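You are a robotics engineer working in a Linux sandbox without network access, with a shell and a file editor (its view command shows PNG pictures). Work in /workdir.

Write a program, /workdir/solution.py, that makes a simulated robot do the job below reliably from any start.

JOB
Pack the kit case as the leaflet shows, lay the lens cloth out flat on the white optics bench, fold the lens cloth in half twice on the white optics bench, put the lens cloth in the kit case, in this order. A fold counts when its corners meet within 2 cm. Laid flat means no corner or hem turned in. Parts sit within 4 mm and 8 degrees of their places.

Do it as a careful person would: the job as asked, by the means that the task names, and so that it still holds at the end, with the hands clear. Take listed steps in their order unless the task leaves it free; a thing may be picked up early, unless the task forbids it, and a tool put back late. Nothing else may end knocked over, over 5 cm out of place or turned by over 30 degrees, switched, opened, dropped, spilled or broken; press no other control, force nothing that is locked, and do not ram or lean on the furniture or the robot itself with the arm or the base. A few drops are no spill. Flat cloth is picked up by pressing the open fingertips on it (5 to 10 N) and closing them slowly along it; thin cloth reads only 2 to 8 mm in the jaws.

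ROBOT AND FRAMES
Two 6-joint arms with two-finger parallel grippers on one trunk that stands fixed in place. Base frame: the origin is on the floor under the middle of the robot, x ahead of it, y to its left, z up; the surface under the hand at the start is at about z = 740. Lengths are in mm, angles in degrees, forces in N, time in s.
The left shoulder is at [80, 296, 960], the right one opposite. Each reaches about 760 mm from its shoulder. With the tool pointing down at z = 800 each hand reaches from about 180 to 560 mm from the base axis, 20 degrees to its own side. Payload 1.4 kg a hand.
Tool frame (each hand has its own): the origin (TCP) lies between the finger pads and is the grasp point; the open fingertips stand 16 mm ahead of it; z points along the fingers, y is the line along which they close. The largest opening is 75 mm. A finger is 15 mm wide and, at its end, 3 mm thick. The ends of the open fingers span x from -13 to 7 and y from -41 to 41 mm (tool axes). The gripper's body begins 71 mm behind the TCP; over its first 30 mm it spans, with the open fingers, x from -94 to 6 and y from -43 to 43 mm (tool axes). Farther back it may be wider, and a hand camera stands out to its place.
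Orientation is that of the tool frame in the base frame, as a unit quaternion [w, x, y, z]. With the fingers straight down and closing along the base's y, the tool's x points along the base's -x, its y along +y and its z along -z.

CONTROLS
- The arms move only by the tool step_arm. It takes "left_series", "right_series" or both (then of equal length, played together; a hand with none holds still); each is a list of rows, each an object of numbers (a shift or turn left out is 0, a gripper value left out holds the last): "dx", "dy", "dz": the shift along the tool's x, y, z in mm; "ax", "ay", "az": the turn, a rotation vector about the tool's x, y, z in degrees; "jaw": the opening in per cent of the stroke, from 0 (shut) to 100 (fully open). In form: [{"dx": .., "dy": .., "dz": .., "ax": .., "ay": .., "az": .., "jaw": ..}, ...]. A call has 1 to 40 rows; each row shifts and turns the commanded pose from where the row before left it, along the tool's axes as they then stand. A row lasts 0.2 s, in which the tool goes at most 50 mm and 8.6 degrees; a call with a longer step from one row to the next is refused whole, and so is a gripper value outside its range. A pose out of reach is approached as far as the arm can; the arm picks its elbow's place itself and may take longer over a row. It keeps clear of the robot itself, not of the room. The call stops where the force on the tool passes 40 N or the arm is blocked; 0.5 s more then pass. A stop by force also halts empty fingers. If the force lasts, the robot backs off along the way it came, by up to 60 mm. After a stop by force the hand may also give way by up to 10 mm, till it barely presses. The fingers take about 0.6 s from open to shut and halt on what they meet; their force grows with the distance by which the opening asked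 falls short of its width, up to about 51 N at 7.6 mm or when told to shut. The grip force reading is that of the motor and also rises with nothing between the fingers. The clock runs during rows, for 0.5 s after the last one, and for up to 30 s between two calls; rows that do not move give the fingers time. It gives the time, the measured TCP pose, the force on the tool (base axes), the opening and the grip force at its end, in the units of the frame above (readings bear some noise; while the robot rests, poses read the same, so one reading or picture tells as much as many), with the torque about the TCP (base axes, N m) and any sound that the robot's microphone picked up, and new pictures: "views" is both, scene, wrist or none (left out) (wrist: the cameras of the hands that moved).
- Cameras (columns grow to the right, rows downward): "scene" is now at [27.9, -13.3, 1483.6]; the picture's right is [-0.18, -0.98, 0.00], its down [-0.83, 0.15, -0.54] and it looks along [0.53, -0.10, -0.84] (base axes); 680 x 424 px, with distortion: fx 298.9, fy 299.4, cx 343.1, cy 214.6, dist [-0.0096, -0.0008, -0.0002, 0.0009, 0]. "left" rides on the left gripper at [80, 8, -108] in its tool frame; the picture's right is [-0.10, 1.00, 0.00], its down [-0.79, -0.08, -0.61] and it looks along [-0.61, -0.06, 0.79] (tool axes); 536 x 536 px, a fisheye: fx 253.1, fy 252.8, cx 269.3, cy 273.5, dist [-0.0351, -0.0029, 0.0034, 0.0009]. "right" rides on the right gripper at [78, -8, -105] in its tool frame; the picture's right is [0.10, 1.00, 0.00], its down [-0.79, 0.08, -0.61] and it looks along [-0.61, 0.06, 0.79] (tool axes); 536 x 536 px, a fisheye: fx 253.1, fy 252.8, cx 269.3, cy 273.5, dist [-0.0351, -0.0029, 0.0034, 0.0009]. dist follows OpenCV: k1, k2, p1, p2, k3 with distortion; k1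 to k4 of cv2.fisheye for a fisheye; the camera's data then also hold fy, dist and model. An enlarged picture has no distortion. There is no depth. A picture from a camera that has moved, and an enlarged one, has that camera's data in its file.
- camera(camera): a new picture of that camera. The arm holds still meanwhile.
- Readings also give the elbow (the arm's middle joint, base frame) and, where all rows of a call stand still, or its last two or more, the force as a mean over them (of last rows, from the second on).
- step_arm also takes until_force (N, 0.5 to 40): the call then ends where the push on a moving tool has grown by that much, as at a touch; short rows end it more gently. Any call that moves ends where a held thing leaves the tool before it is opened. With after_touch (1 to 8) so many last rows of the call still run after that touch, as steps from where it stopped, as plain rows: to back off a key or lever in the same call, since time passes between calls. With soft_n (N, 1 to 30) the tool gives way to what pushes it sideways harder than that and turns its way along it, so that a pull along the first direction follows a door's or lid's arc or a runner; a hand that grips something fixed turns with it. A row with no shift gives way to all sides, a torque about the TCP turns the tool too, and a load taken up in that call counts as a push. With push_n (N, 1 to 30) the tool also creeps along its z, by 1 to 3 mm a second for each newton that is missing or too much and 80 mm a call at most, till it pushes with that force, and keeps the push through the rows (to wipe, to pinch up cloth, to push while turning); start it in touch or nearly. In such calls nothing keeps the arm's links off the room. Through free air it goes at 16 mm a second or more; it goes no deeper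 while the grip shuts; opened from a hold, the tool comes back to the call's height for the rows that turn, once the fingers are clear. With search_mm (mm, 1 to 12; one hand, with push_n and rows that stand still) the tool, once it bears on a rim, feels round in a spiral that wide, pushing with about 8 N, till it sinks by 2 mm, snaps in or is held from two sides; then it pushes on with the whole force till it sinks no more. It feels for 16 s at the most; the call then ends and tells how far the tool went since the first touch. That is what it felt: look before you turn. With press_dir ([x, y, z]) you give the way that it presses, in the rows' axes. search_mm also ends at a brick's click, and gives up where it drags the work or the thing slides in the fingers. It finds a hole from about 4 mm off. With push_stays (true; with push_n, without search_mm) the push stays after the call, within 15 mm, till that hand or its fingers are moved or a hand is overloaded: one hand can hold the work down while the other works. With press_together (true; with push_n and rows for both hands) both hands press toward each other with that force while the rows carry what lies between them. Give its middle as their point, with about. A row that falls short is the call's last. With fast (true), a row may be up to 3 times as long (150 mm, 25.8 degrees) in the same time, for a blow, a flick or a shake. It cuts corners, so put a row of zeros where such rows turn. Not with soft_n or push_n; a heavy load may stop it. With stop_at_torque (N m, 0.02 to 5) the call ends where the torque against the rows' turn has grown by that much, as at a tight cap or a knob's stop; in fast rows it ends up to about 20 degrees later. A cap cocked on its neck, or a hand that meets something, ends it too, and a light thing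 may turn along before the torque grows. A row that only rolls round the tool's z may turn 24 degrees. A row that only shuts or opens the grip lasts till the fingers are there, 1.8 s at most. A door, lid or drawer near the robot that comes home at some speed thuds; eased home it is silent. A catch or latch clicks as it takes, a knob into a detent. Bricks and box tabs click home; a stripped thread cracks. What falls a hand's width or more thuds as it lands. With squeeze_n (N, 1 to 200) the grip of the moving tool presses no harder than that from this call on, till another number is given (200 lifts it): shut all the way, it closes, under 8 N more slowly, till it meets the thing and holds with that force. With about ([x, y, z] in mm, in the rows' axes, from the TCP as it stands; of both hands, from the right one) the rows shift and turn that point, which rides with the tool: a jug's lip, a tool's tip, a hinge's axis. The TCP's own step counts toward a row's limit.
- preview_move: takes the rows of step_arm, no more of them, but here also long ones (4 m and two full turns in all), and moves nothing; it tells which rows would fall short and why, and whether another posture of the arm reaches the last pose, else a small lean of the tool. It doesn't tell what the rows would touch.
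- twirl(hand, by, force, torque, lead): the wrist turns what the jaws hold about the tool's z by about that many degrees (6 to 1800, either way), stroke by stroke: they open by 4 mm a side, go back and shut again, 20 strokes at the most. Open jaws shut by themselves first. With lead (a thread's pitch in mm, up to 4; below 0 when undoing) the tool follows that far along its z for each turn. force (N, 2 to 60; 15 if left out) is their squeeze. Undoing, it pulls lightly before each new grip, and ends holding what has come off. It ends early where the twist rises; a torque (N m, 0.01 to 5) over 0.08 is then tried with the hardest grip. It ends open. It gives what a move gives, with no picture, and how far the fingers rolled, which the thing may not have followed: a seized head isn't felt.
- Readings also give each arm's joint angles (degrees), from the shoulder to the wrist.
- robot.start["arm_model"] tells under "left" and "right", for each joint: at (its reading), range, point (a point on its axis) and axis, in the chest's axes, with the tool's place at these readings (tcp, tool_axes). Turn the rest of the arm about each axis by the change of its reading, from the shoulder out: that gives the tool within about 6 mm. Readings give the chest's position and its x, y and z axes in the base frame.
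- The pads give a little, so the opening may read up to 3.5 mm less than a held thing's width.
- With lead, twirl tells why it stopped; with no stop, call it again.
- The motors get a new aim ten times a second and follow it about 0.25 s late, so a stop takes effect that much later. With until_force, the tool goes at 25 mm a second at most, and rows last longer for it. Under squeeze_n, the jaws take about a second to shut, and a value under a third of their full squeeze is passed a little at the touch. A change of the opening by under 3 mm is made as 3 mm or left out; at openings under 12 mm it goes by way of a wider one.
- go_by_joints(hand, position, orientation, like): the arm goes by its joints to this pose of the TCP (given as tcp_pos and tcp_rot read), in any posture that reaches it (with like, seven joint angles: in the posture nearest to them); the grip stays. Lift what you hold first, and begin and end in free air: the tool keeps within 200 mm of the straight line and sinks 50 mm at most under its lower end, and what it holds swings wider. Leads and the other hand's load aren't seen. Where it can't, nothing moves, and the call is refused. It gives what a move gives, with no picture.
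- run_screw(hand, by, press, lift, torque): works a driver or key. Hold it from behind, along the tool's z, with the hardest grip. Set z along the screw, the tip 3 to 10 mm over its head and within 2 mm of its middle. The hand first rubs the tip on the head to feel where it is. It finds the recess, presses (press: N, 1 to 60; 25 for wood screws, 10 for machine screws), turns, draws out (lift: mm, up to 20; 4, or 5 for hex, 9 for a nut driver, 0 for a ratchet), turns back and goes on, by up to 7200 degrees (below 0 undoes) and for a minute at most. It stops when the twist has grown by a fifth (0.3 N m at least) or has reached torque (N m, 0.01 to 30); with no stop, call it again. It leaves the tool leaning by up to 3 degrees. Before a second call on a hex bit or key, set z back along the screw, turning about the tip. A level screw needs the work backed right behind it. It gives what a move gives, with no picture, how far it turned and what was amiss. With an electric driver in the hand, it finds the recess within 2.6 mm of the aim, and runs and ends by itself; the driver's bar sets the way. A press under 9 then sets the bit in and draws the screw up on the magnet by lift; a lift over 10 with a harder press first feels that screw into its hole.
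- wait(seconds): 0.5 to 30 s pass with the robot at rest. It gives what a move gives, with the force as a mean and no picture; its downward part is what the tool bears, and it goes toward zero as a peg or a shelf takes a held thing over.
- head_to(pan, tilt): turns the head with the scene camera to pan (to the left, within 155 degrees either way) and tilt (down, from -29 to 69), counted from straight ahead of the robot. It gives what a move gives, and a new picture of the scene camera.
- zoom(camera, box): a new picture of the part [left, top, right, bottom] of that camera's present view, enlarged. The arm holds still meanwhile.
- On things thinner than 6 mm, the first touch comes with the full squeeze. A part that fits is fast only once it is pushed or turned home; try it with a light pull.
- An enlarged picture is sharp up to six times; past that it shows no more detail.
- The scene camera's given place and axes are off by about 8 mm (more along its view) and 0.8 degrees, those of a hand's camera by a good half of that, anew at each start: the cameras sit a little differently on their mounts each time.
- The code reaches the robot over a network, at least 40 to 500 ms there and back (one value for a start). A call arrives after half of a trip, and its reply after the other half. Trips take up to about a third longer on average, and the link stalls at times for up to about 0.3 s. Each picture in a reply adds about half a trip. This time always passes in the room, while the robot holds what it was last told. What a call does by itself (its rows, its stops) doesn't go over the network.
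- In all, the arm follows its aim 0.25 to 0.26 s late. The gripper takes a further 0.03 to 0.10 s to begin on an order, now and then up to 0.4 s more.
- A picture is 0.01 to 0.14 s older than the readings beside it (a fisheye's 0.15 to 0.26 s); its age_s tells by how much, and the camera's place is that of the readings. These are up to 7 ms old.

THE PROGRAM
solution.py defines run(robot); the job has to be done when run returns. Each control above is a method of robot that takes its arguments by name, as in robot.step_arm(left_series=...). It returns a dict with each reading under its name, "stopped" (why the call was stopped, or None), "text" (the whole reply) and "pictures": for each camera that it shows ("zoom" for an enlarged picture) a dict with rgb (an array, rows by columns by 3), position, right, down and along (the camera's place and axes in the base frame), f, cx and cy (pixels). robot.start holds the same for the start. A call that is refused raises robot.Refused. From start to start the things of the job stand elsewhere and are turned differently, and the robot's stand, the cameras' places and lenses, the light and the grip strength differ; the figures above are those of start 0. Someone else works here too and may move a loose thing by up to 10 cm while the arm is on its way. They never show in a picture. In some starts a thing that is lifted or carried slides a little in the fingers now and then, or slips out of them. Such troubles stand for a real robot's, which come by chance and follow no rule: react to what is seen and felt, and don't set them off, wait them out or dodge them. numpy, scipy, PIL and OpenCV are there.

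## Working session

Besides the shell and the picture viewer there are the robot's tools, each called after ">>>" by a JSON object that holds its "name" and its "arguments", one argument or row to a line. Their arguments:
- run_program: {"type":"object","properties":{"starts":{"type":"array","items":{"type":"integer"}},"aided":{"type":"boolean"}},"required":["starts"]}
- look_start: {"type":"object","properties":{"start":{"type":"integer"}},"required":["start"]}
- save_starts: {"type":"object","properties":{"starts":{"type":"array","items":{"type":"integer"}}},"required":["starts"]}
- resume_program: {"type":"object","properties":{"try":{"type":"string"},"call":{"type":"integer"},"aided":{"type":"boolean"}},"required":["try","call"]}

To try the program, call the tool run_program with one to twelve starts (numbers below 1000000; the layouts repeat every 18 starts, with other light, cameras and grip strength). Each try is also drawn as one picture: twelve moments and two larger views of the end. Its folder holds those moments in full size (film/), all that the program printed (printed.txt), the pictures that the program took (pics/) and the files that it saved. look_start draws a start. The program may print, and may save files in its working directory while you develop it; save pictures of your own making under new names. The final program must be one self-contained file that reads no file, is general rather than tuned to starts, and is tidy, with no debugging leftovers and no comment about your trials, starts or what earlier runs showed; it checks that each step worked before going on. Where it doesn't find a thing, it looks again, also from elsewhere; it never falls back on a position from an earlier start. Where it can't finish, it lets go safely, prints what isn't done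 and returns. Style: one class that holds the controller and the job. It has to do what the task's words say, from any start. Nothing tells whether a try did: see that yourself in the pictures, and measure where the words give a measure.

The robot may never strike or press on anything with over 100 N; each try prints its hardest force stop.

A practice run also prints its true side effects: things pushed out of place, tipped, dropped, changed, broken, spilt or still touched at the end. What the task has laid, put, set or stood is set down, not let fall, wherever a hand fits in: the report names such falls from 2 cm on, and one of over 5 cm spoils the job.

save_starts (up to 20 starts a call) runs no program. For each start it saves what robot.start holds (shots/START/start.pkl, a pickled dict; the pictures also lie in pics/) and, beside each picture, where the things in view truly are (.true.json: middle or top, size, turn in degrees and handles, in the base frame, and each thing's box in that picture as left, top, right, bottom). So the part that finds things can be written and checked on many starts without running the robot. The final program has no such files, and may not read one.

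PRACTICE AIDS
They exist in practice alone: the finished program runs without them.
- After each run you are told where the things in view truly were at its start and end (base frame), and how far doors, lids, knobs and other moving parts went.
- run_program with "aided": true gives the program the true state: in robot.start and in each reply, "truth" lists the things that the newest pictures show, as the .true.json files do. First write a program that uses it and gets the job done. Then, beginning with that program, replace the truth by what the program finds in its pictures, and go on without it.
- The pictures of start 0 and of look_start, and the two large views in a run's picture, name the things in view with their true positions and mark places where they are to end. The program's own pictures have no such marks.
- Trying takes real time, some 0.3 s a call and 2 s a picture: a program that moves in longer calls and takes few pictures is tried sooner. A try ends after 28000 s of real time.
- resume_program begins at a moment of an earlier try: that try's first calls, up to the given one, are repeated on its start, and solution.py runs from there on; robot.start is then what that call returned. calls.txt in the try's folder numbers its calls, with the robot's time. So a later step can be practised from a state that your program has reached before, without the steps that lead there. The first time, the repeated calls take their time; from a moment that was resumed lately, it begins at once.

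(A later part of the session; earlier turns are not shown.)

```bash
cd /workdir; for s in 179 180 181 182 183 184 185 186; do echo "== $s"; grep -E "SETBACK|STAGGER|SNAG|Not done|not done|Traceback|Error" runs/165_start$s/out.txt | cut -c1-170 | head -40; tail -2 runs/165_start$s/printed.txt | cut -c1-200; done
```

```text
== 179
SETBACK Setback: INJECTED fold right
SNAG 204 left 0.49
SNAG 204 right 0.54
STAGGER 381 12 true 17
STAGGER 392 18 true 16
STAGGER 408 20 true 14
SETBACK Setback: FORCED
Traceback (most recent call last):
SystemError: enough
== 180
SETBACK Setback: INJECTED lay None
SNAG 116 right 0.36
SNAG 116 left 0.67
STAGGER 224 27 true 30
SETBACK Setback: the move was stopped: out of reach
SNAG 448 right 0.49
SNAG 448 left 0.49
Traceback (most recent call last):
SystemError: enough
== 181
SETBACK Setback: INJECTED trail any
SETBACK Setback: the move was stopped: stopped in row 17 (left hand): the arm was blocked (hand on something outside); the commanded pose is now the measured one
SNAG 186 left 0.28
SETBACK Setback: the move was stopped: stopped in row 3 (left hand): the arm was blocked (hand on something outside); the commanded pose is now the measured one
SNAG 188 left 0.31
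SETBACK Setback: the move was stopped: stopped in row 10 (left hand): the arm was blocked (hand on something outside); the commanded pose is now the measured one
SETBACK Setback: the move was stopped: stopped in row 4 (left hand): the arm was blocked (hand on something outside); the commanded pose is now the measured one
SNAG 192 left 0.33
SETBACK Setback: the move was stopped: stopped in row 10 (left hand): the arm was blocked (hand on something outside); the commanded pose is now the measured one
SETBACK Setback: the move was stopped: stopped in row 4 (left hand): the arm was blocked (hand on something outside); the commanded pose is now the measured one
SNAG 196 left 0.38
SETBACK Setback: the move was stopped: stopped in row 10 (left hand): the arm was blocked (hand on something outside); the commanded pose is now the measured one
SETBACK Setback: the move was stopped: stopped in row 4 (left hand): the arm was blocked (hand on something outside); the commanded pose is now the measured one
SNAG 200 left 0.38
SETBACK Setback: the move was stopped: stopped in row 10 (left hand): the arm was blocked (hand on something outside); the commanded pose is now the measured one
SETBACK Setback: the move was stopped: stopped in row 4 (left hand): the arm was blocked (hand on something outside); the commanded pose is now the measured one
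SNAG 204 left 0.41
SETBACK Setback: the move was stopped: stopped in row 10 (left hand): the arm was blocked (hand on something outside); the commanded pose is now the measured one
SETBACK Setback: the move was stopped: stopped in row 4 (left hand): the arm was blocked (hand on something outside); the commanded pose is now the measured one
SNAG 208 left 0.41
SETBACK Setback: the move was stopped: stopped in row 10 (left hand): the arm was blocked (hand on something outside); the commanded pose is now the measured one
SETBACK Setback: the move was stopped: stopped in row 4 (left hand): the arm was blocked (hand on something outside); the commanded pose is now the measured one
NOTE Not done: spreading, folding and stowing the cloth
== 182
SETBACK Setback: the move was stopped: stopped in row 8 (right hand): the held thing left the tool; the commanded pose is now the measured one
SETBACK Setback: no hand can grasp the camera
SETBACK Setback: no hand can grasp the camera
SETBACK Setback: no hand can grasp the camera
SETBACK Setback: no hand can grasp the camera
SETBACK Setback: no hand can grasp the camera
SETBACK Setback: no hand can grasp the camera
SETBACK Setback: no hand can grasp the camera
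SETBACK Setback: no hand can grasp the camera
SETBACK Setback: no hand can grasp the camera
SETBACK Setback: no hand can grasp the camera
SETBACK Setback: no hand can grasp the camera
NOTE Not done: packing the camera; packing the lens; packing the dust cap; packing the lens cap; spreading, folding and stowing the cloth
== 183
SETBACK Setback: the move was stopped: out of reach
SETBACK Setback: the move was stopped: out of reach
SETBACK Setback: the move was stopped: out of reach
SETBACK Setback: the move was stopped: out of reach
SETBACK Setback: the move was stopped: out of reach
SETBACK Setback: the move was stopped: out of reach
SETBACK Setback: the move was stopped: out of reach
SETBACK Setback: the move was stopped: out of reach
SETBACK Setback: the move was stopped: out of reach
SETBACK Setback: the move was stopped: out of reach
SETBACK Setback: the move was stopped: out of reach
SETBACK Setback: the move was stopped: out of reach
SETBACK Setback: the move was stopped: out of reach
SETBACK Setback: the move was stopped: out of reach
SETBACK Setback: the move was stopped: out of reach
NOTE Not done: spreading, folding and stowing the cloth
== 184
STAGGER 212 11 true 20
STAGGER 223 20 true 20
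STAGGER 405 21 true 20
Traceback (most recent call last):
SystemError: enough
== 185
SETBACK Setback: the lens cap is not where it was
SETBACK Setback: INJECTED lay right
STAGGER 247 2 true 9
STAGGER 258 6 true 8
STAGGER 277 2 true 9
SETBACK Setback: FORCED
STAGGER 497 13 true 12
STAGGER 508 15 true 13
Traceback (most recent call last):
SystemError: enough
== 186
SETBACK Setback: the dust cap is not where it was
SETBACK Setback: INJECTED turn_over None
SNAG 234 left 1.00
STAGGER 354 18 true 16
STAGGER 365 17 true 16
STAGGER 381 12 true 15
SETBACK Setback: FORCED
STAGGER 464 6 true 14
STAGGER 475 6 true 15
STAGGER 491 14 true 17
```

```bash
cd /workdir; cat src/50_see_cloth.py src/60_cloth.py
```

```text
    # ------------------------------------------------------------------ seeing the cloth

    def hem(self, view):
        """The cloth's outline as points 2 mm apart, anticlockwise, and which of them border on something bright."""
        mask = cv2.morphologyEx(coloured(view, "cloth").astype(np.uint8), cv2.MORPH_CLOSE, disc(2))
        rims = [rim[:, 0] for rim in cv2.findContours(mask, cv2.RETR_EXTERNAL, cv2.CHAIN_APPROX_NONE)[0]]
        bench = (self.front_edge - 30, -750, 0), (900, 750, 1000)
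        rims = [rim for rim in rims if len(rim) > 60 and outside_box(self.on_level(view, rim.mean(0)), *bench) < 0]
        if not rims:
            raise Setback("the cloth is not in sight")
        pixels = ndimage.gaussian_filter1d(max(rims, key=cv2.contourArea).astype(float), 0.8, 0, mode="wrap")
        points = self.on_level(view, pixels, BENCH + 2)
        run = np.cumsum(length(points - np.roll(points, 1, 0)))
        points = np.transpose([np.interp(np.arange(0, run[-1], 2.0), run, axis, period=run[-1]) for axis in points.T])
        outward = np.cross(unit(np.roll(points, -2, 0) - np.roll(points, 2, 0)), UP)
        beside = self.project(view, points + 4 * outward)
        return points, in_picture(view, beside) & ~sample(coloured(view, "lens"), beside, 0)

    def corners(self, view):
        """The pointed places of the cloth's outline: tip, heading outward, and how unlike a true corner each is."""
        points, free = self.hem(view)
        ahead, behind = ([np.roll(points, side * step, 0) for step in (3, 8, 13, 30)] for side in (-1, 1))
        first, second = unit(ahead[2] - ahead[0]), unit(behind[2] - behind[0])
        angle = np.degrees(np.arctan2(np.cross(first, second)[:, 2], (first * second).sum(1))) % 360
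        jut = np.cross(points - behind[0], unit(ahead[0] - behind[0]))[:, 2]
        jut += np.cross(points - behind[1], unit(ahead[1] - behind[1]))[:, 2]
        found = []
        for i in np.flatnonzero((jut == ndimage.maximum_filter1d(jut, 11, mode="wrap")) & (jut > 7) & free):
            bent = sum(abs(np.cross(way[i], spot[i] - side[0][i])[2])
                       for way, side in ((first, ahead), (second, behind)) for spot in (points, side[1]))
            apex = crossing(ahead[2][i], ahead[3][i] - ahead[2][i], behind[2][i], behind[3][i] - behind[2][i])
            tip, reach = (apex, 3) if length(apex - points[i]) < 12 else (points[i], 2)
            out = heading(unit(tip - ahead[reach][i]) + unit(tip - behind[reach][i]))
            found.append(Corner(tip, out, abs(angle[i] - 88) / 15 + bent / 3))
        return found

    def sight(self, view, corners, radius):
        """These corners as a new picture shows them; those that it does not show stay as they are."""
        seen = self.corners(view)
        def mismatch(old, new):
            return length(new.tip - old.tip) / radius + abs(wrap(new.out - old.out)) / 45 + new.flaw / 6
        return [min(seen + [old], key=lambda new: 1.7 if new is old else mismatch(old, new)) for old in corners]

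    def look_at_cloth(self, hands=tuple(SIDE)):
        """An enlarged picture of the whole cloth, taken with these hands out of the way."""
        self.park(hands)
        for aside in (80, 400, -300):
            self.face([450, aside, BENCH])
            try:
                points = self.hem(self.scene)[0]
            except Setback:
                continue
            return self.close_up((points[:, None] + box((-30, 30), (-30, 30), (0,))).reshape(-1, 3))
        raise Setback("the cloth is not in sight")

    def sheet(self, view):
        """The four-sided figure that fits the outline. A corner's flaw is how far the cloth falls short of it."""
        points = self.hem(view)[0]
        outs = wrap(cv2.minAreaRect(points[:, :2].astype(np.float32))[2], 90) + np.array([45, 135, -135, -45])
        ends = [np.argmax(points @ toward(out)) for out in outs]
        sides = [np.array_split(stretch(points, first, last), 8) for first, last in zip(ends, np.roll(ends, -1))]
        tips = [crossing(*line_through(np.concatenate(sides[i - 1][4:7])), *line_through(np.concatenate(sides[i][1:4])))
                for i in range(4)]
        return Sheet(*(Corner(tip, out, length(points - tip).min()) for tip, out in zip(tips, outs)))

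    @staticmethod
    def axis(sheet):
        """The heading from a sheet's near side to its far side, to judge by all four sides."""
        far_left, near_left, near_right, far_right = (corner.tip for corner in sheet)
        ahead, left = far_left + far_right - near_left - near_right, far_left + near_left - far_right - near_right
        return heading(ahead + np.cross(left, UP))

    @staticmethod
    def shear(sheet):
        """How far to the left of the far side a sheet's near side lies."""
        far_left, near_left, near_right, far_right = (corner.tip for corner in sheet)
        return (near_left + near_right - far_left - far_right) @ unit(far_left + near_left - far_right - near_right) / 2

    def measure(self, view, sheet):
        """The lengths of a sheet's left, near, right and far side, and how far the hem strays from them."""
        points = self.hem(view)[0]
        tips = np.array([corner.tip for corner in sheet])
        sides = np.roll(tips, -1, 0) - tips
        inside = np.cross(unit(sides), points[:, None] - tips)[..., 2].min(1)
        return length(sides), np.abs(inside[length(points[:, None] - tips).min(1) > 40]).max(initial=0)

    def is_spread(self, view, sheet):
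        """Whether the outline is that of the whole cloth, with no hem turned in."""
        sides, stray = self.measure(view, sheet)
        return np.abs(sides - CLOTH - 3).max() < 11 and stray < 9

    def with_curls(self, view, sheet):
        """The sheet with the heights of its far corners counted as flaws; a hand looks at them from low down."""
        points, ahead = self.hem(view)[0], self.axis(sheet)
        first, last = (np.argmax(points @ toward(corner.out)) for corner in (sheet.far_right, sheet.far_left))
        far_hem = stretch(points, first, last)
        post = at_height((sheet.near_left.tip + sheet.near_right.tip) / 2 + 110 * toward(ahead), BENCH + 100)
        reply = self.travel({"left": [self.tilted("left", post, ahead, 30)]}, jaw=0, views="wrist")
        low_view, levels = self.view(reply, "left"), np.arange(-25, 40, 0.5)
        cloth = sample(coloured(low_view, "cloth"), self.project(low_view, far_hem[:, None] + levels[:, None] * UP), 0)
        self.park(["left"], jaw=40)
        skyline = np.c_[2 * np.arange(len(cloth)), np.where(cloth, levels, -25).max(1), np.zeros(len(cloth))]
        foot, along = line_through(skyline[15:-15])
        heights = 1.3 * np.cross(along * np.sign(along[0]), skyline - foot)[:, 2]
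        curls = heights[-8:].max(), 0, 0, 0.6 * heights[:8].max()  # The far left corner is to end on top of the others.
        return Sheet(*(corner._replace(flaw=max(corner.flaw, min(curl, 14))) for corner, curl in zip(sheet, curls)))

    def top_layer(self, view, tip):
        """Points all over the top layer near the folded cloth's loose tip; its hems shade the layers below."""
        spots = tip + grid(*[np.arange(-15, 60, 0.5)] * 2, 0) @ turn((self.loose_end + 135) * UP).T
        pixels, columns = self.project(view, spots), np.arange(len(spots))
        on_top = sample(coloured(view, "cloth"), pixels, 0)
        shade = np.log(sample(view["rgb"][..., :2].mean(2), pixels) + 5)
        shade[~on_top] = np.median(shade[on_top]) - 0.5
        for image, mask in ((shade, on_top), (shade.T, on_top.T)):
            rise = ndimage.median_filter(ndimage.gaussian_filter(image, 1.2, order=(0, 1)), (13, 1))
            rise -= ndimage.median_filter(rise, (1, 15))
            edges = rise[:, :130] > 7 * np.median(np.abs(rise[50:, 50:]))
            mask &= columns >= ndimage.median_filter(np.argmax(edges * columns[:130], 1), 25)[:, None] - 3
        patches = ndimage.label(ndimage.binary_opening(on_top, disc(4)))[0]
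        return spots[patches == patches[-10, -10]]

    def stagger(self, view):
        """How far apart the folded cloth's layers are seen to end. A hand looks if the tray's wall is in the way."""
        def tips(layer):
            return [layer[np.argmax(layer @ toward(self.loose_end + aside))] for aside in (0, -22, 22)]
        outer = tips(self.hem(view)[0])
        at_rim = self.on_level(view, self.project(view, outer), BENCH + HEIGHT["case"])
        if self.over_tray(outer, 20) and not self.over_tray(at_rim, -8):
            post = self.tilted("right", at_height(outer[0] + [50, -35, 0], BENCH + 130), 0)
            view = self.view(self.travel({"right": [post]}, jaw=0, views="wrist"), "right")
            view = self.enlarge(view, outer[0] + box((-75, 75), (-90, 50), (0,)))
            outer = tips(self.hem(view)[0])
        ends = np.array(outer + tips(self.top_layer(view, outer[0])))
        self.park(["right"], jaw=40)
        return length(ends[:, None] - ends).max()

    def is_folded(self, view, sheet):
        """Whether the outline is that of a quarter of the cloth, with its four loose corners together.

        Beside the tray, and more so in it, the slanting view makes layers that lie on each other seem apart.
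        """
        if self.spine is None:
            return False
        self.spine += wrap(self.axis(sheet) + 45 - self.spine, 90)
        self.loose_end = self.spine + 180
        (sides, stray), points = self.measure(view, sheet), self.hem(view)[0]
        allowance, moved = 0.7 * (self.steps.count("fold") - 1), self.steps[-1] == "bring_in"
        oversize = abs(np.sqrt(area(points)) - 149.5)
        if self.over_tray(points, 20):
            return oversize < 8 and self.stagger(view) < 24 + allowance
        misshapen = max(2 * oversize - 10, np.abs(sides - 152).max() - 14, stray - 10)
        return misshapen < 7 * moved + allowance and self.stagger(view) < 18 + 2 * moved + allowance

    def near_hems(self, view):
        """Pairs of a left and a right corner with a straight edge between them that faces the robot, the best first."""
        points, options = self.hem(view)[0], []
        for left, right in itertools.permutations(self.corners(view), 2):
            edge = right.tip - left.tip
            between = stretch(points, *(np.argmin(length(points - corner.tip)) for corner in (left, right)))
            bent, skew = np.abs(np.cross(unit(edge), between - left.tip)[:, 2]).max(), abs(wrap(heading(edge) + 90))
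            if 190 < length(edge) < CLOTH + 30 and skew < 50 and bent < 30:
                flaw = left.flaw + right.flaw + abs(length(edge) - CLOTH) / 8 + bent / 4 + skew / 15
                options.append((flaw, left, right))
        return [option[1:] for option in sorted(options, key=lambda option: option[0])]

    # ------------------------------------------------------------------ handling cloth

    def tip(self, hand):
        return apply(self.pose(hand), TIP)

    def yaw(self, hand):
        return wrap(heading(self.pose(hand)[:3, 1]) - 90)

    def holds_cloth(self, hand):
        return 0.25 < self.opening(hand) < 15 and self.reply[hand + "_grip_force"] > 2

    def upright(self, hand, point, yaw, roll=0, span=0, least_tilt=0):
        """A pose with the fingertips side by side at a point, tilted no more than is needed, or None."""
        closing_line = TIP + grid([0], np.linspace(-span, span, 9) / 2, 0)[0]
        body, other = np.r_[self.hand_points(hand, span), closing_line], OTHER[hand]
        neighbour = apply(self.pose(other), np.r_[self.hand_points(other, 0)[::5], [-WRIST_TO_TCP]])
        for tilt in np.arange(least_tilt, 38, 3):
            axes = tool_axes(yaw, tilt, roll)
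            pose = frame(point - axes @ TIP + 6 * abs(axes[2, 0]) * UP, axes)
            if self.first_in_reach(hand, [pose], 5) is not None:
                points, commanded = apply(pose, body), apply(self.command_for(hand, pose), body)
                room = min(self.clearance(points), outside_box(commanded, *BOARD).min() - 10)
                wrists = length(apply(pose, -WRIST_TO_TCP) - neighbour[-1])
                if room > 4 and wrists > 175 and length(points[::5, None] - neighbour).min() > 45 - 1.2 * least_tilt:
                    return pose
        return None

    def pinch_pose(self, hand, grasp):
        """The pose in which a hand begins to shut: the inner finger rests on the cloth, the outer on the bench."""
        spot, out, yaw, span, least_tilt, roll = grasp
        middle = self.ground(spot) + UP + span / 2 * toward(out)
        return self.upright(hand, middle, yaw, roll * np.sign(wrap(yaw - out)), span, least_tilt)

    def choose_pinch(self, hand, spot, out, swings, yaws=(90, -90), span=48, least_tilt=0, roll=3.5):
        """The most upright pinch at a spot, turned by one of the swings from the heading out, or None."""
        options = []
        for swing, yaw in itertools.product(swings, yaws):
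            room = (spot[0] - self.front_edge - 6) / max(-toward(out + swing)[0], 0.01)
            grasp = Pinch(spot, out + swing, out + swing + yaw, np.clip(room, 28, span), least_tilt, roll)
            pose = self.pinch_pose(hand, grasp)
            if pose is not None:
                twist = abs(np.degrees(joints(hand, pose)[5]))
                options.append((max(np.degrees(np.arccos(-pose[2, 2])), 12) + 0.3 * abs(swing) + 0.03 * twist, grasp))
        return min(options, key=lambda option: option[0])[1] if options else None

    def hover(self, grasps, **options):
        """Brings open hands over the places of their pinches, and gives the poses in which these begin."""
        poses = {hand: grasp and self.pinch_pose(hand, grasp) for hand, grasp in grasps.items()}
        if any(pose is None for pose in poses.values()):
            raise Setback("a hand cannot get at the cloth")
        far = max(length((pose[:3, 3] - self.place(hand))[:2]) for hand, pose in poses.items()) > 40
        ways = {hand: [shifted(pose, lift * UP) for lift in (100, 55)[not far:]] for hand, pose in poses.items()}
        self.travel(ways, jaw=min(grasp.span for grasp in grasps.values()), **options)
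        return poses

    def gather(self, grasps, poses, span):
        """Presses the open fingertips down and closes them slowly, going on where a call is cut short."""
        force = 7.5
        for _ in range(4):
            openings = np.r_[np.arange(min(span, *map(self.opening, poses)), 2, -3.9), np.zeros(6)]
            loads = force * np.minimum(np.arange(len(openings))[::-1] / 3, 1)
            drifts = {hand: -0.4 * (grasp.roll > 0) * toward(grasp.out) for hand, grasp in grasps.items()}
            ways = {hand: [shifted(poses[hand], (span - opening) * drift) for opening in openings]
                    for hand, drift in drifts.items()}
            if self.press({hand: way[0] for hand, way in ways.items()}, TIP, [force])["stopped"]:
                raise Setback("a hand was stopped on its way down to the cloth")
            steps = {hand: [self.loaded(hand, pose, TIP, load) for pose, load in zip(way, loads)]
                     for hand, way in ways.items()}
            if not self.play(steps, openings, squeeze_n=200)["stopped"] or all(map(self.holds_cloth, poses)):
                return

    def pinch(self, grasps, farther):
        """Hands pinch up the cloth; one that got nothing reaches farther in."""
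        for _ in range(3):
            span = min(grasp.span if grasp else 0 for grasp in grasps.values())
            poses = self.hover({hand: grasp and grasp._replace(span=span) for hand, grasp in grasps.items()})
            self.travel({hand: [shifted(pose, 24 * UP)] for hand, pose in poses.items()})
            self.move({hand: [pose] for hand, pose in poses.items()}, pace=10, relative=True)
            self.holders.update(grasps)
            self.gather(grasps, poses, span)
            grasps = {hand: grasp._replace(spot=grasp.spot - farther * toward(grasp.out))
                      for hand, grasp in grasps.items() if not self.holds_cloth(hand)}
            if not grasps:
                return
            self.rise(grasps, BENCH + 50, pace=8, jaw=20)
        raise Setback("the fingers did not get hold of the cloth")

    def pinch_by_sight(self, corners, plan):
        """Each hand looks at its corners from close by; plan(hand, corners) gives the pinch."""
        self.hover({hand: plan(hand, own) for hand, own in corners.items()}, views="wrist")
        seen = {hand: self.sight(self.view(self.reply, hand), own, 18) for hand, own in corners.items()}
        if all(new is old for hand in corners for new, old in zip(seen[hand], corners[hand])):
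            raise Setback("the cloth is not where it was")
        self.pinch({hand: plan(hand, own) for hand, own in seen.items()}, 8)

    @staticmethod
    def tilt_apart(apart):
        """The least tilt that keeps two hands clear of each other, if they face each other this far apart."""
        return np.clip((272 - apart) / 4.8, 0, 36)

    def tilted(self, hand, point, yaw, least_tilt=6):
        """A pose with the fingertips at a point, tilted or leant as the reach needs."""
        way = point - SHOULDER * [1, SIDE[hand], 1]
        aside = np.clip(yaw - heading(way), -102, 102)
        tilts = np.arange(least_tilt, np.clip(90 - abs(aside), least_tilt + 1, 38) if length(way) > 450 else 38, 3)
        poses = [frame(point, tool_axes(heading(way) + aside, tilt)) @ frame(-TIP) for tilt in tilts]
        pose = self.first_in_reach(hand, poses, 5)
        return self.leaning(hand, poses[-1 if length(way) > 450 else 0], 5) if pose is None else pose

    def lead(self, ways, pace=30, least_tilt=6, **options):
        """Leads fingertips that hold cloth through lists of points, each with a yaw; a slip stops the move."""
        paths = {hand: [self.tilted(hand, point, yaw, least_tilt) for point, yaw in way] for hand, way in ways.items()}
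        self.travel(paths, pace=pace, **options)

    def lift(self, hands, by):
        self.travel({hand: [shifted(self.pose(hand), by * UP)] for hand in hands}, pace=18)

    def land(self, poses, jaw):
        """Brings fingertips down on the cloth from above."""
        self.travel({hand: [shifted(pose, lift * UP) for lift in (100, 25)] for hand, pose in poses.items()}, jaw=jaw)
        self.move({hand: [pose] for hand, pose in poses.items()}, pace=8, relative=True)

    def cloth_at_tips(self, hand):
        """How much of the space at a hand's fingertips is cloth in the last picture of its camera."""
        view, ahead = self.view(self.reply, hand), TIP + box((0,), range(-24, 25, 4), (4, 8, 12))
        return sample(coloured(view, "cloth"), self.project(view, apply(self.pose(hand), ahead)), 0).mean()

    def let_go(self, hands):
        """Hands open, rise and turn away from the cloth; if it stays caught on a finger, it is shaken off."""
        self.grip(hands, 8, 16, 24, 36)
        self.lift(hands, 70)
        spots = {hand: np.array([440, self.tip(hand)[1] + 30 * SIDE[hand], BENCH + 180]) for hand in hands}
        poses = {hand: self.tilted(hand, spot, 40 * SIDE[hand]) for hand, spot in spots.items()}
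        self.travel({hand: [pose] for hand, pose in poses.items()}, views="wrist")
        for jolt in ([0, 0, -60], [50, 0, -40], [0, 0, -90], [-50, 0, -40]):
            ways = {hand: [shifted(pose, jolt), pose] * 3 for hand, pose in poses.items()}
            if max(map(self.cloth_at_tips, hands)) > 0.08:
                self.travel(ways, pace=100, fast=True, views="wrist")
        self.holders -= set(hands)
```

```bash
cd /workdir; cat src/70_spread.py src/80_fold.py src/90_run.py
```

```text
    # ------------------------------------------------------------------ spreading the cloth

    def case_side(self):
        return apply(self.pose("case"), SHAPES["case"][0])[:, 1].max()

    def work_place(self, room):
        """Where the middle of the spread cloth's near hem belongs, with room from the leaflet and the case."""
        y = max(self.case_side() + CLOTH / 2 + room, 20)
        foot = apply(self.leaflet, grid([0], np.arange(-210, 211, 10), 0)[0])
        back = foot[np.abs(foot[:, 1] - y) < CLOTH / 2 + 20, 0].min(initial=800)
        return np.array([min(max(self.front_edge + 32, 282), max(back - CLOTH - 12, self.front_edge + 12)), y, BENCH])

    def take_any(self, hands, corners, top_layer=False):
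        """One of these hands pinches the first of these corners that it can get at. Gives that hand, or None."""
        for corner, order in itertools.product(corners, range(len(hands))):
            hand = sorted(hands, key=lambda hand: -SIDE[hand] * (corner.tip[1] + 60))[order]
            tip, out, _ = corner
            if top_layer:
                grasp = self.choose_pinch(hand, tip - 80 * toward(out), out, (45, -45), span=40, roll=0)
            else:
                grasp = self.choose_pinch(hand, tip - 30 * toward(out), out, (0, 25, -25, 50, -50, 80, -80))
            if grasp:
                self.pinch({hand: grasp}, 14)
                return hand
        return None

    def trail(self, hand, yaw):
        """Lets the cloth hang from a hand, then draws it out on the bench toward that hand's side."""
        side, x, tip = SIDE[hand], max(self.front_edge + 125, 390), self.tip(hand)
        start = max(self.case_side() + 80, -200) if hand == "left" else 330
        way = [np.array([x, start + side * run, BENCH + z])
               for run, z in ((70, 425), (0, 415), (120, 295), (290, 125), (420, 60))]
        halfway_up = at_height((tip + way[0]) / 2, BENCH + 300)
        self.lift([hand], 50)
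        self.lead({hand: [(point, yaw) for point in [halfway_up] + way[:2]]}, pace=36, rest=2)
        self.lead({hand: [(point, yaw) for point in way[2:]]})
        self.loose_end = -90 * side

    def put_down(self, hand):
        self.lead({hand: [(at_height(self.tip(hand) + [0, 15 * SIDE[hand], 0], BENCH + 35), self.yaw(hand))]})
        self.let_go([hand])

    def take_one_tip(self, view, top_layer):
        """A hand pinches the tip that is most likely a loose corner. Gives that hand."""
        points = self.hem(view)[0]
        middle, doubt = points.mean(0), np.clip(8 * (self.rounds - 3), 0, 40)
        def promise(corner):
            jut = corner.tip - middle
            return self.random.normal(0.6 * length(jut) + 0.8 * jut @ toward(self.loose_end) - 5 * corner.flaw, doubt)
        blunt = [Corner(point, heading(point - middle), 0) for point in points[::20]]
        tips = sorted(blunt, key=promise) + sorted(self.corners(view), key=promise)
        holder = self.take_any(SIDE, tips[::-1], top_layer)
        if holder is None:
            raise Setback("no hand can get at the cloth")
        return holder

    def take_two_tips(self, view):
        """One hand trails the cloth by a tip, so that it lies like a kite; the other takes a side tip of the kite.

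        If the cloth is doubled, and now and then if it does not open, the first hand takes the top layer alone.
        """
        top_layer, self.rounds, self.spine = self.rounds % 3 == 0, self.rounds + 1, None
        holder = self.take_one_tip(view, top_layer)
        for yaw, farthest in ((0, 320), (-60, 345), (30, 420)):
            self.trail(holder, yaw * SIDE[holder])
            view, held = self.look_at_cloth([OTHER[holder]]), self.tip(holder)
            if length(self.hem(view)[0] - held).max() < 250:
                self.rounds += 0 if top_layer else -self.rounds % 3
                break
            tips = [corner for corner in self.corners(view)
                    if 150 + 10 * corner.flaw < length(corner.tip - held) < farthest]
            tips.sort(key=lambda corner: corner.flaw + abs(length(corner.tip - held) - 250) / 20)
            if self.take_any([OTHER[holder]], tips):
                return True
        self.put_down(holder)
        return False

    def take_near_hem(self, view):
        """Both hands pinch the best near hem that they can get at, as long as laying the cloth out by it opens it."""
        openness = area(self.hem(view)[0]) / CLOTH ** 2
        if len(self.openness) > 5 or openness < min(max(self.openness, default=0.43) + 0.04, 0.85):
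            return False
        self.openness.append(openness)
        for left, right in self.near_hems(view):
            across, width = heading(left.tip - right.tip), length(left.tip - right.tip)
            inset = np.clip((width - 190) / 2, 13, 33)  # A pinch on the very corner leaves it curled.
            def plan(hand, corners):
                spot = corners[0].tip - inset * SIDE[hand] * toward(across) + 23 * toward(across - 90)
                return self.choose_pinch(hand, spot, across + 90, (0, 12, -12, 24, -24, 36, -36, 50, -50),
                                         (90 * SIDE[hand],), least_tilt=self.tilt_apart(width - 2 * inset))
            if plan("left", [left]) and plan("right", [right]):
                self.pinch_by_sight({"left": [left], "right": [right]}, plan)
                return True
        return False

    def lay(self, place):
        """Hangs the cloth taut between the hands and lays it out, away from the robot.

        Drawn up over the bench's edge, its lower hem cannot tuck under. It keeps sharp bends,
        so it is let go while it still slants down from the fingers.
        """
        (near, y, _), edge = place, self.front_edge
        inward = {hand: toward(self.yaw(hand)) @ (self.tip(OTHER[hand]) - self.tip(hand)) > 0 for hand in SIDE}
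        def apart():
            return length(self.tip("left") - self.tip("right"))
        def both(pace, *way, rest=0):
            ways = {hand: [(np.array([x, y + side * width / 2, BENCH + z]), -side * yaw * inward[hand])
                           for x, z, yaw in way] for hand, side in SIDE.items()}
            self.lead(ways, pace, max(self.tilt_apart(width), 6), rest=rest)
        width = max(apart() - 8, 215)
        self.lift(SIDE, 50)
        both(30, (near + 70, 170, 70), (near + 50, 315, 80))
        while apart() > width - 10 and width < 400:
            width += 22
            both(12, (near + 50, 315, 80), rest=1)
        width = apart() + 5
        y = min(y, 275 - width / 2)  # The left hand cannot come close in front of its shoulder.
        both(22, (max(edge - 35, 190), 305, 80), (max(edge - 35, 190), 215, 80))
        both(18, (edge + 150, 150, 80), (near + 255, 42, 70))
        self.let_go(SIDE)
        self.lays, self.loose_end = self.lays + 1, 180

    def uncurl(self, sheet):
        """Shut fingertips press inside of a curled corner; the inner one stays while the outer strokes it flat."""
        for hand, corner in zip(("left", "left", "right", "right"), sheet):
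            span = np.clip(2 * corner.flaw + 22, 44, 70)
            spot = corner.tip - (span - 7) * toward(corner.out)
            swings = (0, 12, -12, 24, -24)
            grasp = corner.flaw > CURL and self.choose_pinch(hand, spot, corner.out, swings, span=span, roll=-2.5)
            if grasp:
                pose, openings = self.pinch_pose(hand, grasp), np.r_[np.arange(4, span, 5), span, span]
                way = [shifted(pose, (opening - grasp.span) / 2 * toward(grasp.out)) for opening in openings]
                self.land({hand: way[0]}, 0)
                self.press({hand: way[0]}, TIP, [5])
                self.play({hand: [self.loaded(hand, pose, TIP, 5) for pose in way]}, openings)
                self.lift([hand], 70)
                self.park([hand])

    def spread(self, view):
        if self.take_near_hem(view):
            return self.lay(self.work_place(45))
        self.openness = []
        if self.take_two_tips(view):
            self.lay(self.work_place(105))  # Held by any two tips, the cloth may come to lie askew.


    # ------------------------------------------------------------------ folding and stowing the cloth

    def slant(self, sheet):
        """Shut fingertips draw one diagonal out, so that the near hem lies a little to the right of the far one.

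        That makes up for the outer layer's longer way round the second fold.
        """
        ends, pull = (sheet.far_left, sheet.near_right), 17 + 0.3 * self.shear(sheet)
        if self.shear(sheet) < SLANT:
            ends, pull = (sheet.near_left, sheet.far_right), 10
        along, ways = unit(ends[0].tip - ends[1].tip), {}
        for (hand, side), end in zip(SIDE.items(), ends):
            options = ([self.upright(hand, end.tip - side * back * along, side * yaw) for back in (40 + pull, 40, 40)]
                       for yaw in (0, -30, 30, -60, 60, -90, 90))
            ways[hand] = next((way for way in options if all(pose is not None for pose in way)), None)
            if ways[hand] is None:
                return
        self.land({hand: way[0] for hand, way in ways.items()}, 0)
        self.follow({hand: [self.loaded(hand, pose, TIP, force) for pose, force in zip(way, (5, 5, 0))]
                     for hand, way in ways.items()}, 5)
        self.lift(SIDE, 70)

    def fold(self, sheet):
        """Both hands lift the cloth by its middle line, so that its halves hang side by side, and lay these down."""
        ahead, inset, span = self.axis(sheet), 14, 46
        self.rounds, self.openness, self.spine = 0, [], None
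        ends = {"left": sheet.far_left.tip + sheet.near_left.tip, "right": sheet.far_right.tip + sheet.near_right.tip}
        spots = {hand: ends[hand] / 2 - side * inset * toward(ahead + 90) for hand, side in SIDE.items()}
        self.pinch({hand: Pinch(spots[hand] + span / 2 * toward(ahead), ahead + 180, ahead - 90 * side, span, 0, 0)
                    for hand, side in SIDE.items()}, 0)
        x, y, edge = (self.tip("left") + self.tip("right"))[0] / 2, min(self.front_edge - 110, 140), self.front_edge
        width = length(self.tip("left") - self.tip("right")) + 14
        def both(pace, *way):
            self.lead({hand: [(np.array([x, y + side * width / 2, BENCH + z]), -90 * side) for x, z in way]
                       for hand, side in SIDE.items()}, pace, rest=1)
        self.lift(SIDE, 60)
        both(18, (x, 120), (x - 40, 175))
        low = 95 if edge > 238 else 128  # Close to the trunk, the grippers have to stay above its board.
        both(22, (edge - 30, 175), (edge - 30, low))
        both(16, (edge + 40, low - 10), (edge + 120, low / 2), (edge + 165, 12))
        self.turn_over()

    def turn_over(self):
        """The left hand leads its end of the crease round to the other end, so that its half rolls over like a page.

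        The page's loose corner trails behind the hand. How far it overhangs the hem below tells how far it has to go.
        """
        start, end = self.tip("left"), self.tip("right")
        pivot, half = at_height((start + end) / 2 + [10, -7, 0], BENCH), length(start - end) / 2
        def swing(*way):
            self.lead({"left": [(pivot + (half + out) * toward(angle) + z * UP, angle - 185) for angle, out, z in way]},
                      pace=14, rest=1)
        def outermost(width):
            points = self.hem(self.close_up(pivot + box((-230, 0), (-200, 60), (0,))))[0]
            points = points[points[:, 0] < points[:, 0].min() + 80]
            return points[points[:, 1] < points[:, 1].min() + width].min(0)
        self.let_go(["right"])
        self.park(["right"])
        self.face(pivot)
        swing(*[(angle, 0, 45) for angle in (101, 117, 133)], *[(angle, 2, 25) for angle in (149, 165, 181, 197)])
        swing((213, 1, 40), (228, -2, 55))
        lower, angle = outermost(25), 246
        for look in range(4):
            swing((angle, -3, 67))
            near, right, _ = lower - outermost(75)
            behind = np.clip(near - max(right, 0), 0, 30)
            if look > 1 and (behind < 4 or look == 3):
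                break
            angle += (3 + 0.27 * behind) * (1 if look else 0.55)
        swing((angle + 2, 0, 45), (angle + 4.5, 4, 25))
        self.let_go(["left"])
        self.spine = 45

    def slide(self, middle, goal, by):
        """The left hand presses its open fingers on the folded cloth, turns it, and moves its middle to the goal.

        It moves only while its fingers are abreast: any other drag tips the hand, so that one of them lifts off.
        """
        by, abreast = np.clip(by / 0.96, -156, 156), wrap(heading(goal - middle) + 25, 180) - 25
        halfway = np.clip(-25, abreast - abs(by) / 2, abreast + abs(by) / 2)
        way = [self.tilted("left", at_height(point, BENCH + 4), yaw)
               for point, yaws in ((middle, (halfway - by / 2, abreast)), (goal, (abreast, halfway + by / 2)))
               for yaw in np.linspace(*yaws, int(np.ptp(yaws) / 7) + 2)]
        self.land({"left": way[0]}, 72)
        self.press({"left": way[0]}, TIP, [7])
        self.follow({"left": [self.loaded("left", pose, TIP, 7) for pose in way]}, 12, rest=1)
        self.spine += 0.8 * by
        self.press({"left": self.pose("left")}, TIP, [4, 0])
        self.lift(["left"], 70)

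    def stow(self, corner, tray):
        """Draws the folded cloth by its closed corner over the tray's wall; if it hung free, its layers would part."""
        def plan(hand, corners):
            return self.choose_pinch(hand, corners[0].tip - 28 * toward(corner.out), corner.out, (0, 12, -12), (90,))
        self.pinch_by_sight({"right": [corner]}, plan)
        start = apply(inverse(tray), self.tip("right"))
        ahead = heading(tray[:3, 0]) + wrap(self.yaw("right") - corner.out - 90)
        way = [((12, 240, 22), 0), ((12, 185, 40), 0), ((12, 150, 75), 0), ((12, 80, 85), -8), ((10, 40, 75), -20),
               ((-2, 0, 58), -35), ((-17, -38, 42), -47), ((-35, -70, 18), -50)]
        way = [(apply(tray, point), ahead + yaw) for point, yaw in way if point[1] < max(start[1] - 10, -30)]
        self.lift(["right"], 12)
        self.lead({"right": way}, pace=18)
        self.spine = corner.out - 30
        self.let_go(["right"])

    def bring_in(self, sheet):
        """Stows the folded cloth, or first slides it beside the tray, with its closed corner toward it."""
        self.look_for()
        tray, middle = self.pose("case") @ frame(TRAY), np.mean([corner.tip for corner in sheet], 0)
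        goal, by = np.array([tray[0, 3] + 12, max(self.case_side() + 170, 0), BENCH]), wrap(-90 - self.spine)
        if middle[1] > self.case_side() + 70 and (abs(by) > 15 or (np.abs(goal - middle)[:2] > (35, 55)).any()):
            self.slide(middle, goal, by)
        else:
            self.stow(min(sheet, key=lambda corner: corner.tip[1]), tray)

    def next_step(self, view):
        """The step that the cloth calls for, or None if it lies folded in the tray, and what the step works on."""
        sheet = self.sheet(view)
        def just_did(step, times=1):
            return self.steps[-times:] == [step] * times
        if self.is_folded(view, sheet) and not just_did("bring_in", 8):
            return None if self.over_tray(self.hem(view)[0], 20) else "bring_in", sheet
        if not self.is_spread(view, sheet) or just_did("fold", 2):
            return "spread", view
        sheet = sheet if just_did("slant") else self.with_curls(view, sheet)
        flaw = max(corner.flaw for corner in sheet)
        if flaw > CURL and just_did("spread"):
            return "uncurl", sheet
        if flaw > min(CURL + 1.5 + 0.6 * len(self.openness) + 0.4 * self.lays + 3 * just_did("slant"), 15):
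            return "spread", view
        return "fold" if abs(self.shear(sheet) - SLANT) < 5 or just_did("slant", 2) else "slant", sheet

    def put_cloth_away(self):
        """Looks at the cloth after every step, so that a step which failed is made good."""
        while len(self.steps) < 80:
            step, work = self.next_step(self.look_at_cloth())
            if step is None:
                return
            self.steps.append(step)
            getattr(self, step)(work)
        raise Setback("the cloth does not stay in shape")

    def drop_off(self):
        """Lays the cloth down well inside of the bench. One layer in the jaws may read as none, so cameras help."""
        inward = max(self.front_edge + 100 - min(self.tip(hand)[0] for hand in self.holders), 0)
        poses = {hand: shifted(self.pose(hand), [inward, 0, 0]) for hand in self.holders}
        self.travel({hand: [shifted(pose, np.clip(900 - pose[2, 3], 0, 40) * UP)] for hand, pose in poses.items()},
                    views="wrist")
        *others, keeper = sorted(self.holders, key=lambda hand: self.holds_cloth(hand) + self.cloth_at_tips(hand))
        if others:
            self.let_go(others)
        self.park([OTHER[keeper]])
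        self.trail(keeper, 0)
        self.put_down(keeper)

    # ------------------------------------------------------------------ the job

    def put_back(self, hand, name):
        """Sets a held part down on the bench, also one that has sagged in the fingers."""
        self.girth = min(self.girth, self.opening(hand) + 1.5)
        self.rise([hand], BENCH + 100, pace=8)
        self.succeeds(functools.partial(self.inspect_hold, hand, name))
        self.set_down(hand, name, self.taken_from if lying(self.taken_from) else frame(self.free_spot(hand, name)))

    def free_hands(self):
        """Sets down what the hands hold and lifts them clear. The part at work has to be found anew."""
        name = self.at_work
        for _ in range(3):
            hand = self.things.get(name, [None])[0]
            if hand in SIDE and self.opening(hand) > self.girth - 9:
                self.succeeds(functools.partial(self.put_back, hand, name))
        self.things.pop(name, None)
        if self.holders:
            self.drop_off()
        for hand in SIDE:
            if self.place(hand)[2] < BENCH + 120:
                self.grip([hand], 52, 52)
                self.rise([hand], BENCH + 130, pace=15)

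    def succeeds(self, *steps):
        """Takes these steps; a picture that cannot be made sense of is a setback like any other."""
        try:
            for step in steps:
                step()
        except (Setback, self.robot.Refused, LookupError, ValueError, cv2.error) as setback:
            print("Setback:", setback)
            return False
        return True

    def do_job(self):
        steps = [("finding the things", self.survey)]
        steps += [("packing the " + name, functools.partial(self.pack, name)) for name in PARTS]
        steps += [("spreading, folding and stowing the cloth", self.put_cloth_away)]
        while steps and any(self.succeeds(self.free_hands, steps[0][1]) for _ in range(12)):
            self.at_work = None
            print("Done:", steps.pop(0)[0])
        if steps:
            any(self.succeeds(self.free_hands, functools.partial(self.park, SIDE)) for _ in range(3))
            print("Not done:", "; ".join(title for title, _ in steps))


def run(robot):
    KitPacker(robot).do_job()
```

```bash
cd /workdir; cat src/20_motion.py; cat dev/o.sh; grep -n "" runs/165_start183/out.txt | sed -n '115,150p' | cut -c1-220
```

```text
    # ------------------------------------------------------------------ motion

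    def command_for(self, hand, target):
        """The pose to ask of an arm so that its tool truly gets to the target."""
        pose = target
        for _ in range(4):
            posture = joints(hand, pose)
            pose = chain(hand, posture)[0] @ inverse(self.true_pose(hand, posture, self.mean)) @ target
        return pose

    def leeway(self, hand, target):
        return slack(hand, self.command_for(hand, target))

    def first_in_reach(self, hand, poses, margin):
        return next((pose for pose in poses if slack(hand, pose) > -19 and self.leeway(hand, pose) > margin), None)

    def leaning(self, hand, pose, margin=0):
        """The pose, leant about the fingertips as far as the reach or the trunk makes needful."""
        tip = apply(pose, TIP)
        hinges = toward(heading(tip - SHOULDER * [1, SIDE[hand], 1]) - 90), toward(90)
        leant = (frame(tip, turn(lean * hinge) @ pose[:3, :3]) @ frame(-TIP)
                 for lean in range(0, 91, 3) for hinge in hinges)
        reached = self.first_in_reach(hand, leant, margin)
        return pose if reached is None else reached

    def clearance(self, points, ignore=()):
        """The least distance from these points to the leaflet and to the things on the bench."""
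        sheet = self.leaflet @ frame(axes=turn([0, np.degrees(np.arcsin(LEAFLET_SLOPE[0])), 0]))
        gaps = [outside_box(apply(inverse(sheet), points), (-4, -216, -100), (200, 216, 304))]
        for name in set(self.things) - set(ignore):
            local = apply(inverse(self.pose(name)), points)
            if name == "case":
                hollow = np.minimum(outside_box(local - TRAY, (-103, -103, -200), (103, 103, 900)),
                                    outside_box(local, (76, -104, FOAM), (144, 104, 900)))
                gaps.append(np.maximum(outside_box(local, *SHAPES[name][0][[0, -1]]), -hollow))
            else:
                gaps.append(outside_box(np.c_[length(local[:, :2]), local[:, 2]], (-19, -9), (19, HEIGHT[name])))
        return np.min(gaps)

    def over_tray(self, points, margin=0):
        return np.abs(apply(inverse(self.pose("case")), points) - TRAY)[..., :2].max() < 107 + margin

    def floor_under(self, points):
        """How high over the bench that lies which is under these points: the bench, the tray's floor or the foam."""
        local = apply(inverse(self.pose("case")), points)[..., :2]
        in_case = outside_box(local, *SHAPES["case"][0][[0, -1], :2]) < 0
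        return in_case * np.where(local[..., 0] > 72, FOAM, TRAY[2])

    def ground(self, points):
        return points * [1, 1, 0] + (BENCH + self.floor_under(points))[..., None] * UP

    def hand_points(self, hand, opening):
        """Points all over a hand, in its tool frame."""
        fingers = [(FINGER_END + [0, opening / 2, 0]) * [1, side, 1] for side in (1, -1)]
        return np.concatenate([filled(piece) for piece in fingers + self.hand_bulk(hand, opening)])

    def move(self, paths, pace=40, relative=False, **options):
        """Leads hands through lists of true poses.

        With relative, each arm keeps its present lag behind its command, so that small steps come true.
        """
        ways = {}
        for hand, path in paths.items():
            lag, twist = gap(self.read_pose(hand), self.aim[hand]) if relative else np.zeros((2, 3))
            commands = [self.command_for(hand, self.leaning(hand, pose)) for pose in path]
            ways[hand] = [frame(c[:3, 3] + lag, turn(twist) @ c[:3, :3]) for c in commands]
        return self.follow(ways, pace, **options)

    def follow(self, commands, pace, jaw=None, rest=0, **options):
        """Goes through lists of commanded poses; pace is the longest row, jaw the opening in mm."""
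        ways = {hand: [self.aim[hand], *way] for hand, way in commands.items()}
        rest += 3 * ("views" in options)  # A picture is older than its readings, so the arm has to settle first.
        legs = np.array([[length(np.array(gap(a, b))) for a, b in zip(way, way[1:])] for way in ways.values()])
        counts = np.ceil((legs / [pace, 8]).max((0, 2)) + 1e-6).astype(int)
        steps = {hand: [blend(a, b, (i + 1) / n) for a, b, n in zip(way, way[1:], counts) for i in range(n)]
                 + way[-1:] * rest for hand, way in ways.items()}
        for first in range(0, counts.sum() + rest, 40):
            batch = {hand: poses[first:first + 40] for hand, poses in steps.items()}
            reply = self.play(batch, [] if jaw is None else [jaw], **options)
            if reply["stopped"]:
                break
        return reply

    def play(self, steps, openings, **options):
        """Sends one call's rows and keeps track of the commanded poses."""
        series = {}
        for hand, poses in steps.items():
            poses.insert(0, self.aim[hand])
            changes = [inverse(a) @ b for a, b in zip(poses, poses[1:])]
            rows = [np.r_[change[:3, 3], turn_vector(change[:3, :3])].round(4).tolist() for change in changes]
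            series[hand + "_series"] = [dict(zip(("dx", "dy", "dz", "ax", "ay", "az"), row)) for row in rows]
            for row, opening in zip(series[hand + "_series"], openings):
                row["jaw"] = float(opening / 0.75)
        reply = self.call("step_arm", **series, **options)
        if any("out of reach" in key for key in reply):
            reply["stopped"] = reply["stopped"] or "out of reach"
        for hand, poses in steps.items():
            self.aim[hand] = poses[-1]
            if reply["stopped"]:
                self.aim[hand], self.traces[hand] = self.read_pose(hand), np.zeros((2, 0, 3))
        return reply

    def realign(self, hand):
        """After a stop the commanded pose is not known well; it is fitted to the poses read in free air since."""
        marks = 50 * np.r_[np.eye(3), -np.eye(3)]
        aimed, read = (np.r_[earlier[-90:], apply(pose, marks)]
                       for earlier, pose in zip(self.traces[hand], (self.aim[hand], self.read_pose(hand))))
        left, _, right = np.linalg.svd((read - read.mean(0)).T @ (aimed - aimed.mean(0)))
        fix = frame(read.mean(0), left @ right) @ frame(-aimed.mean(0))
        self.aim[hand], self.traces[hand] = fix @ self.aim[hand], (apply(fix, aimed), read)

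    def go(self, hand, *poses, **options):
        return self.move({hand: poses}, **options)

    def travel(self, paths, **options):
        """A move that ends in free air, where the readings tell what the arms have been commanded."""
        reply = self.move(paths, **options)
        if reply["stopped"]:
            raise Setback("the move was stopped: " + reply["stopped"])
        for hand in set(paths) & set(self.traces):
            self.realign(hand)
        return reply

    def loaded(self, hand, pose, point, force):
        """The command under which the soft arm stays in a pose while a point of its tool presses down with a force."""
        command = self.command_for(hand, pose)
        posture = joints(hand, command)
        _, pivots, axes = chain(hand, posture)
        return chain(hand, posture - force * np.cross(axes, apply(command, point) - pivots)[:, 2] / STIFFNESS)[0]

    def press(self, poses, point, forces, **options):
        """Hands press straight down with one force after the other; point is where, in the tool frame."""
        steps = {hand: [self.loaded(hand, pose, point, force) for force in forces] for hand, pose in poses.items()}
        return self.follow(steps, 10, **options)

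    def grip(self, hands, *openings, **options):
        rows = [{"jaw": opening / 0.75} for opening in openings]
        return self.call("step_arm", **{hand + "_series": rows for hand in hands}, **options)

    def rise(self, hands, height, **options):
        """Lifts hands straight up, to this height of the TCP at the least."""
        return self.travel({hand: [shifted(self.pose(hand), UP * max(0, height - self.place(hand)[2]))]
                            for hand in hands}, **options)

    def park(self, hands, **options):
        """Takes hands out of the scene camera's sight."""
        spots = {hand: frame([250, 520 * SIDE[hand], 980], tool_axes(30 * SIDE[hand])) for hand in hands}
        paths = {hand: [shifted(self.pose(hand), UP * max(0, 870 - self.place(hand)[2])), spot]
                 for hand, spot in spots.items() if length(spot[:3, 3] - self.place(hand)) > 50}
        if paths:
            self.travel(paths, pace=48, **options)
#!/bin/bash
# o.sh RUN FROM TO : compact log
sed -n "/^$2 /,/^$3 /p" /workdir/runs/${1/_/_start}/out.txt | grep -v "head_to\|zoom\|obs s cas[0-9]* $" | sed -E 's/ t[0-9]+\/[0-9]+//; s/ +/ /g; s/(obs [rl].*) \[.*/\1/; s/\.[0-9]([] ])/\1/g' | cut -c1-130
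115:70 t144/203 r [ 545.2 -352.7  816.1] yaw -1 tilt 22 F [0 0 0] op 32.8    
116:71 t147/206 r [ 545.6 -351.   811.9] yaw -0 tilt 21 F [2 0 1] op 32.8    
117:72 t148/207 r [ 545.4 -351.9  811.1] yaw -0 tilt 21 F [0 0 0] op 48.0    
118:73 t150/208 r [ 544.9 -352.1  860.6] yaw -0 tilt 20 F [-1  0  0] op 48.0    
119:74 t151/209 r [ 550.3 -352.8  871.7] yaw -6 tilt 21 F [-1  0  0] op 69.8    
120:75 zoom {'camera': 'scene', 'box': [428, 145, 528, 208]}
121:    obs r cas88 cam100 len72 Y100 rig62 [-0.1 -1.5 -0.3 -0.   0.  -0.1]
122:    obs s cas100 cam100 Y96 
123:76 t153/213 r [ 551.5 -353.2  859.2] yaw -6 tilt 15 F [5 0 0] op 35.9    
124:77 t155/214 r [ 551.4 -350.9  833.9] yaw -6 tilt 15 F [ 3 -1  1] op 0.0    
125:78 t156/215 r [ 548.8 -351.3  824.5] yaw -6 tilt 15 F [0 0 4] op 0.0    snap
126:79 t157/216 r [ 551.5 -351.7  827.8] yaw -6 tilt 15 F [-2 -2 -1] op 0.0    
127:80 t158/217 r [ 551.1 -350.5  858.1] yaw -6 tilt 14 F [ 4 -1  0] op 0.0    
128:81 t160/219 r [ 550.4 -351.6  873.6] yaw -6 tilt 22 F [ 2 -1  0] op 69.4    
129:82 zoom {'camera': 'scene', 'box': [428, 145, 528, 208]}
130:    obs r cas87 cam100 len72 Y100 rig90 [ 1.1  0.3 -0.2  0.1 -0.1  0.1]
131:    obs s cas100 cam100 Y98 
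132:NOTE Done: packing the dust cap
133:83 t166/225 r [312.1 -39.7 823.9] yaw 45 tilt 22 F [ 1 -1  0] op 59.7    
134:    obs r R100 rig92 [-0.4 -0.3 -0.1 -0.   0.   0. ]
135:84 t168/228 r [313.3 -38.6 795. ] yaw 45 tilt 22 F [0 0 0] op 59.7    
136:    obs r R100 rig73 [-0.2 -0.1 -0.  -0.   0.   0. ]
137:85 t171/230 r [310.9 -41.2 760.3] yaw 45 tilt 22 F [ 0 -1  0] op 59.7    
138:    obs r R100 rig66 [-0.  -0.1  0.1  0.   0.  -0. ]
139:86 t173/231 r [311.1 -40.7 760.1] yaw 45 tilt 22 F [-1 -1  1] op 34.7 squee=30   
140:87 t174/233 r [309.9 -42.8 773. ] yaw 45 tilt 21 F [0 0 0] op 34.7    
141:    obs r R100 [ 0. -0. -0. -0.  0.  0.]
142:88 t181/239 r [ 546.1 -455.3  838.5] yaw -14 tilt 23 F [-1  1 -1] op 34.7    
143:89 camera {'camera': 'right'}
144:90 zoom {'camera': 'scene', 'box': [461, 135, 581, 210]}
145:    obs r cas97 cam100 len75 Y89 R100 [ 0.6  1.   0.1  0.1 -0.   0.1]
146:    obs s cas100 cam100 len67 Y96 R100 
147:91 t184/245 r [ 547.5 -456.8  817.5] yaw -15 tilt 23 F [-1  0  0] op 34.7    
148:92 t186/247 r [ 543.4 -456.8  813.8] yaw -15 tilt 23 F [0 0 1] op 34.7    
149:93 t188/249 r [ 545.3 -457.9  816.7] yaw -15 tilt 23 F [0 0 1] op 34.7    
150:94 t190/250 r [ 544.4 -457.5  815.8] yaw -15 tilt 23 F [1 0 1] op 34.7    
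```

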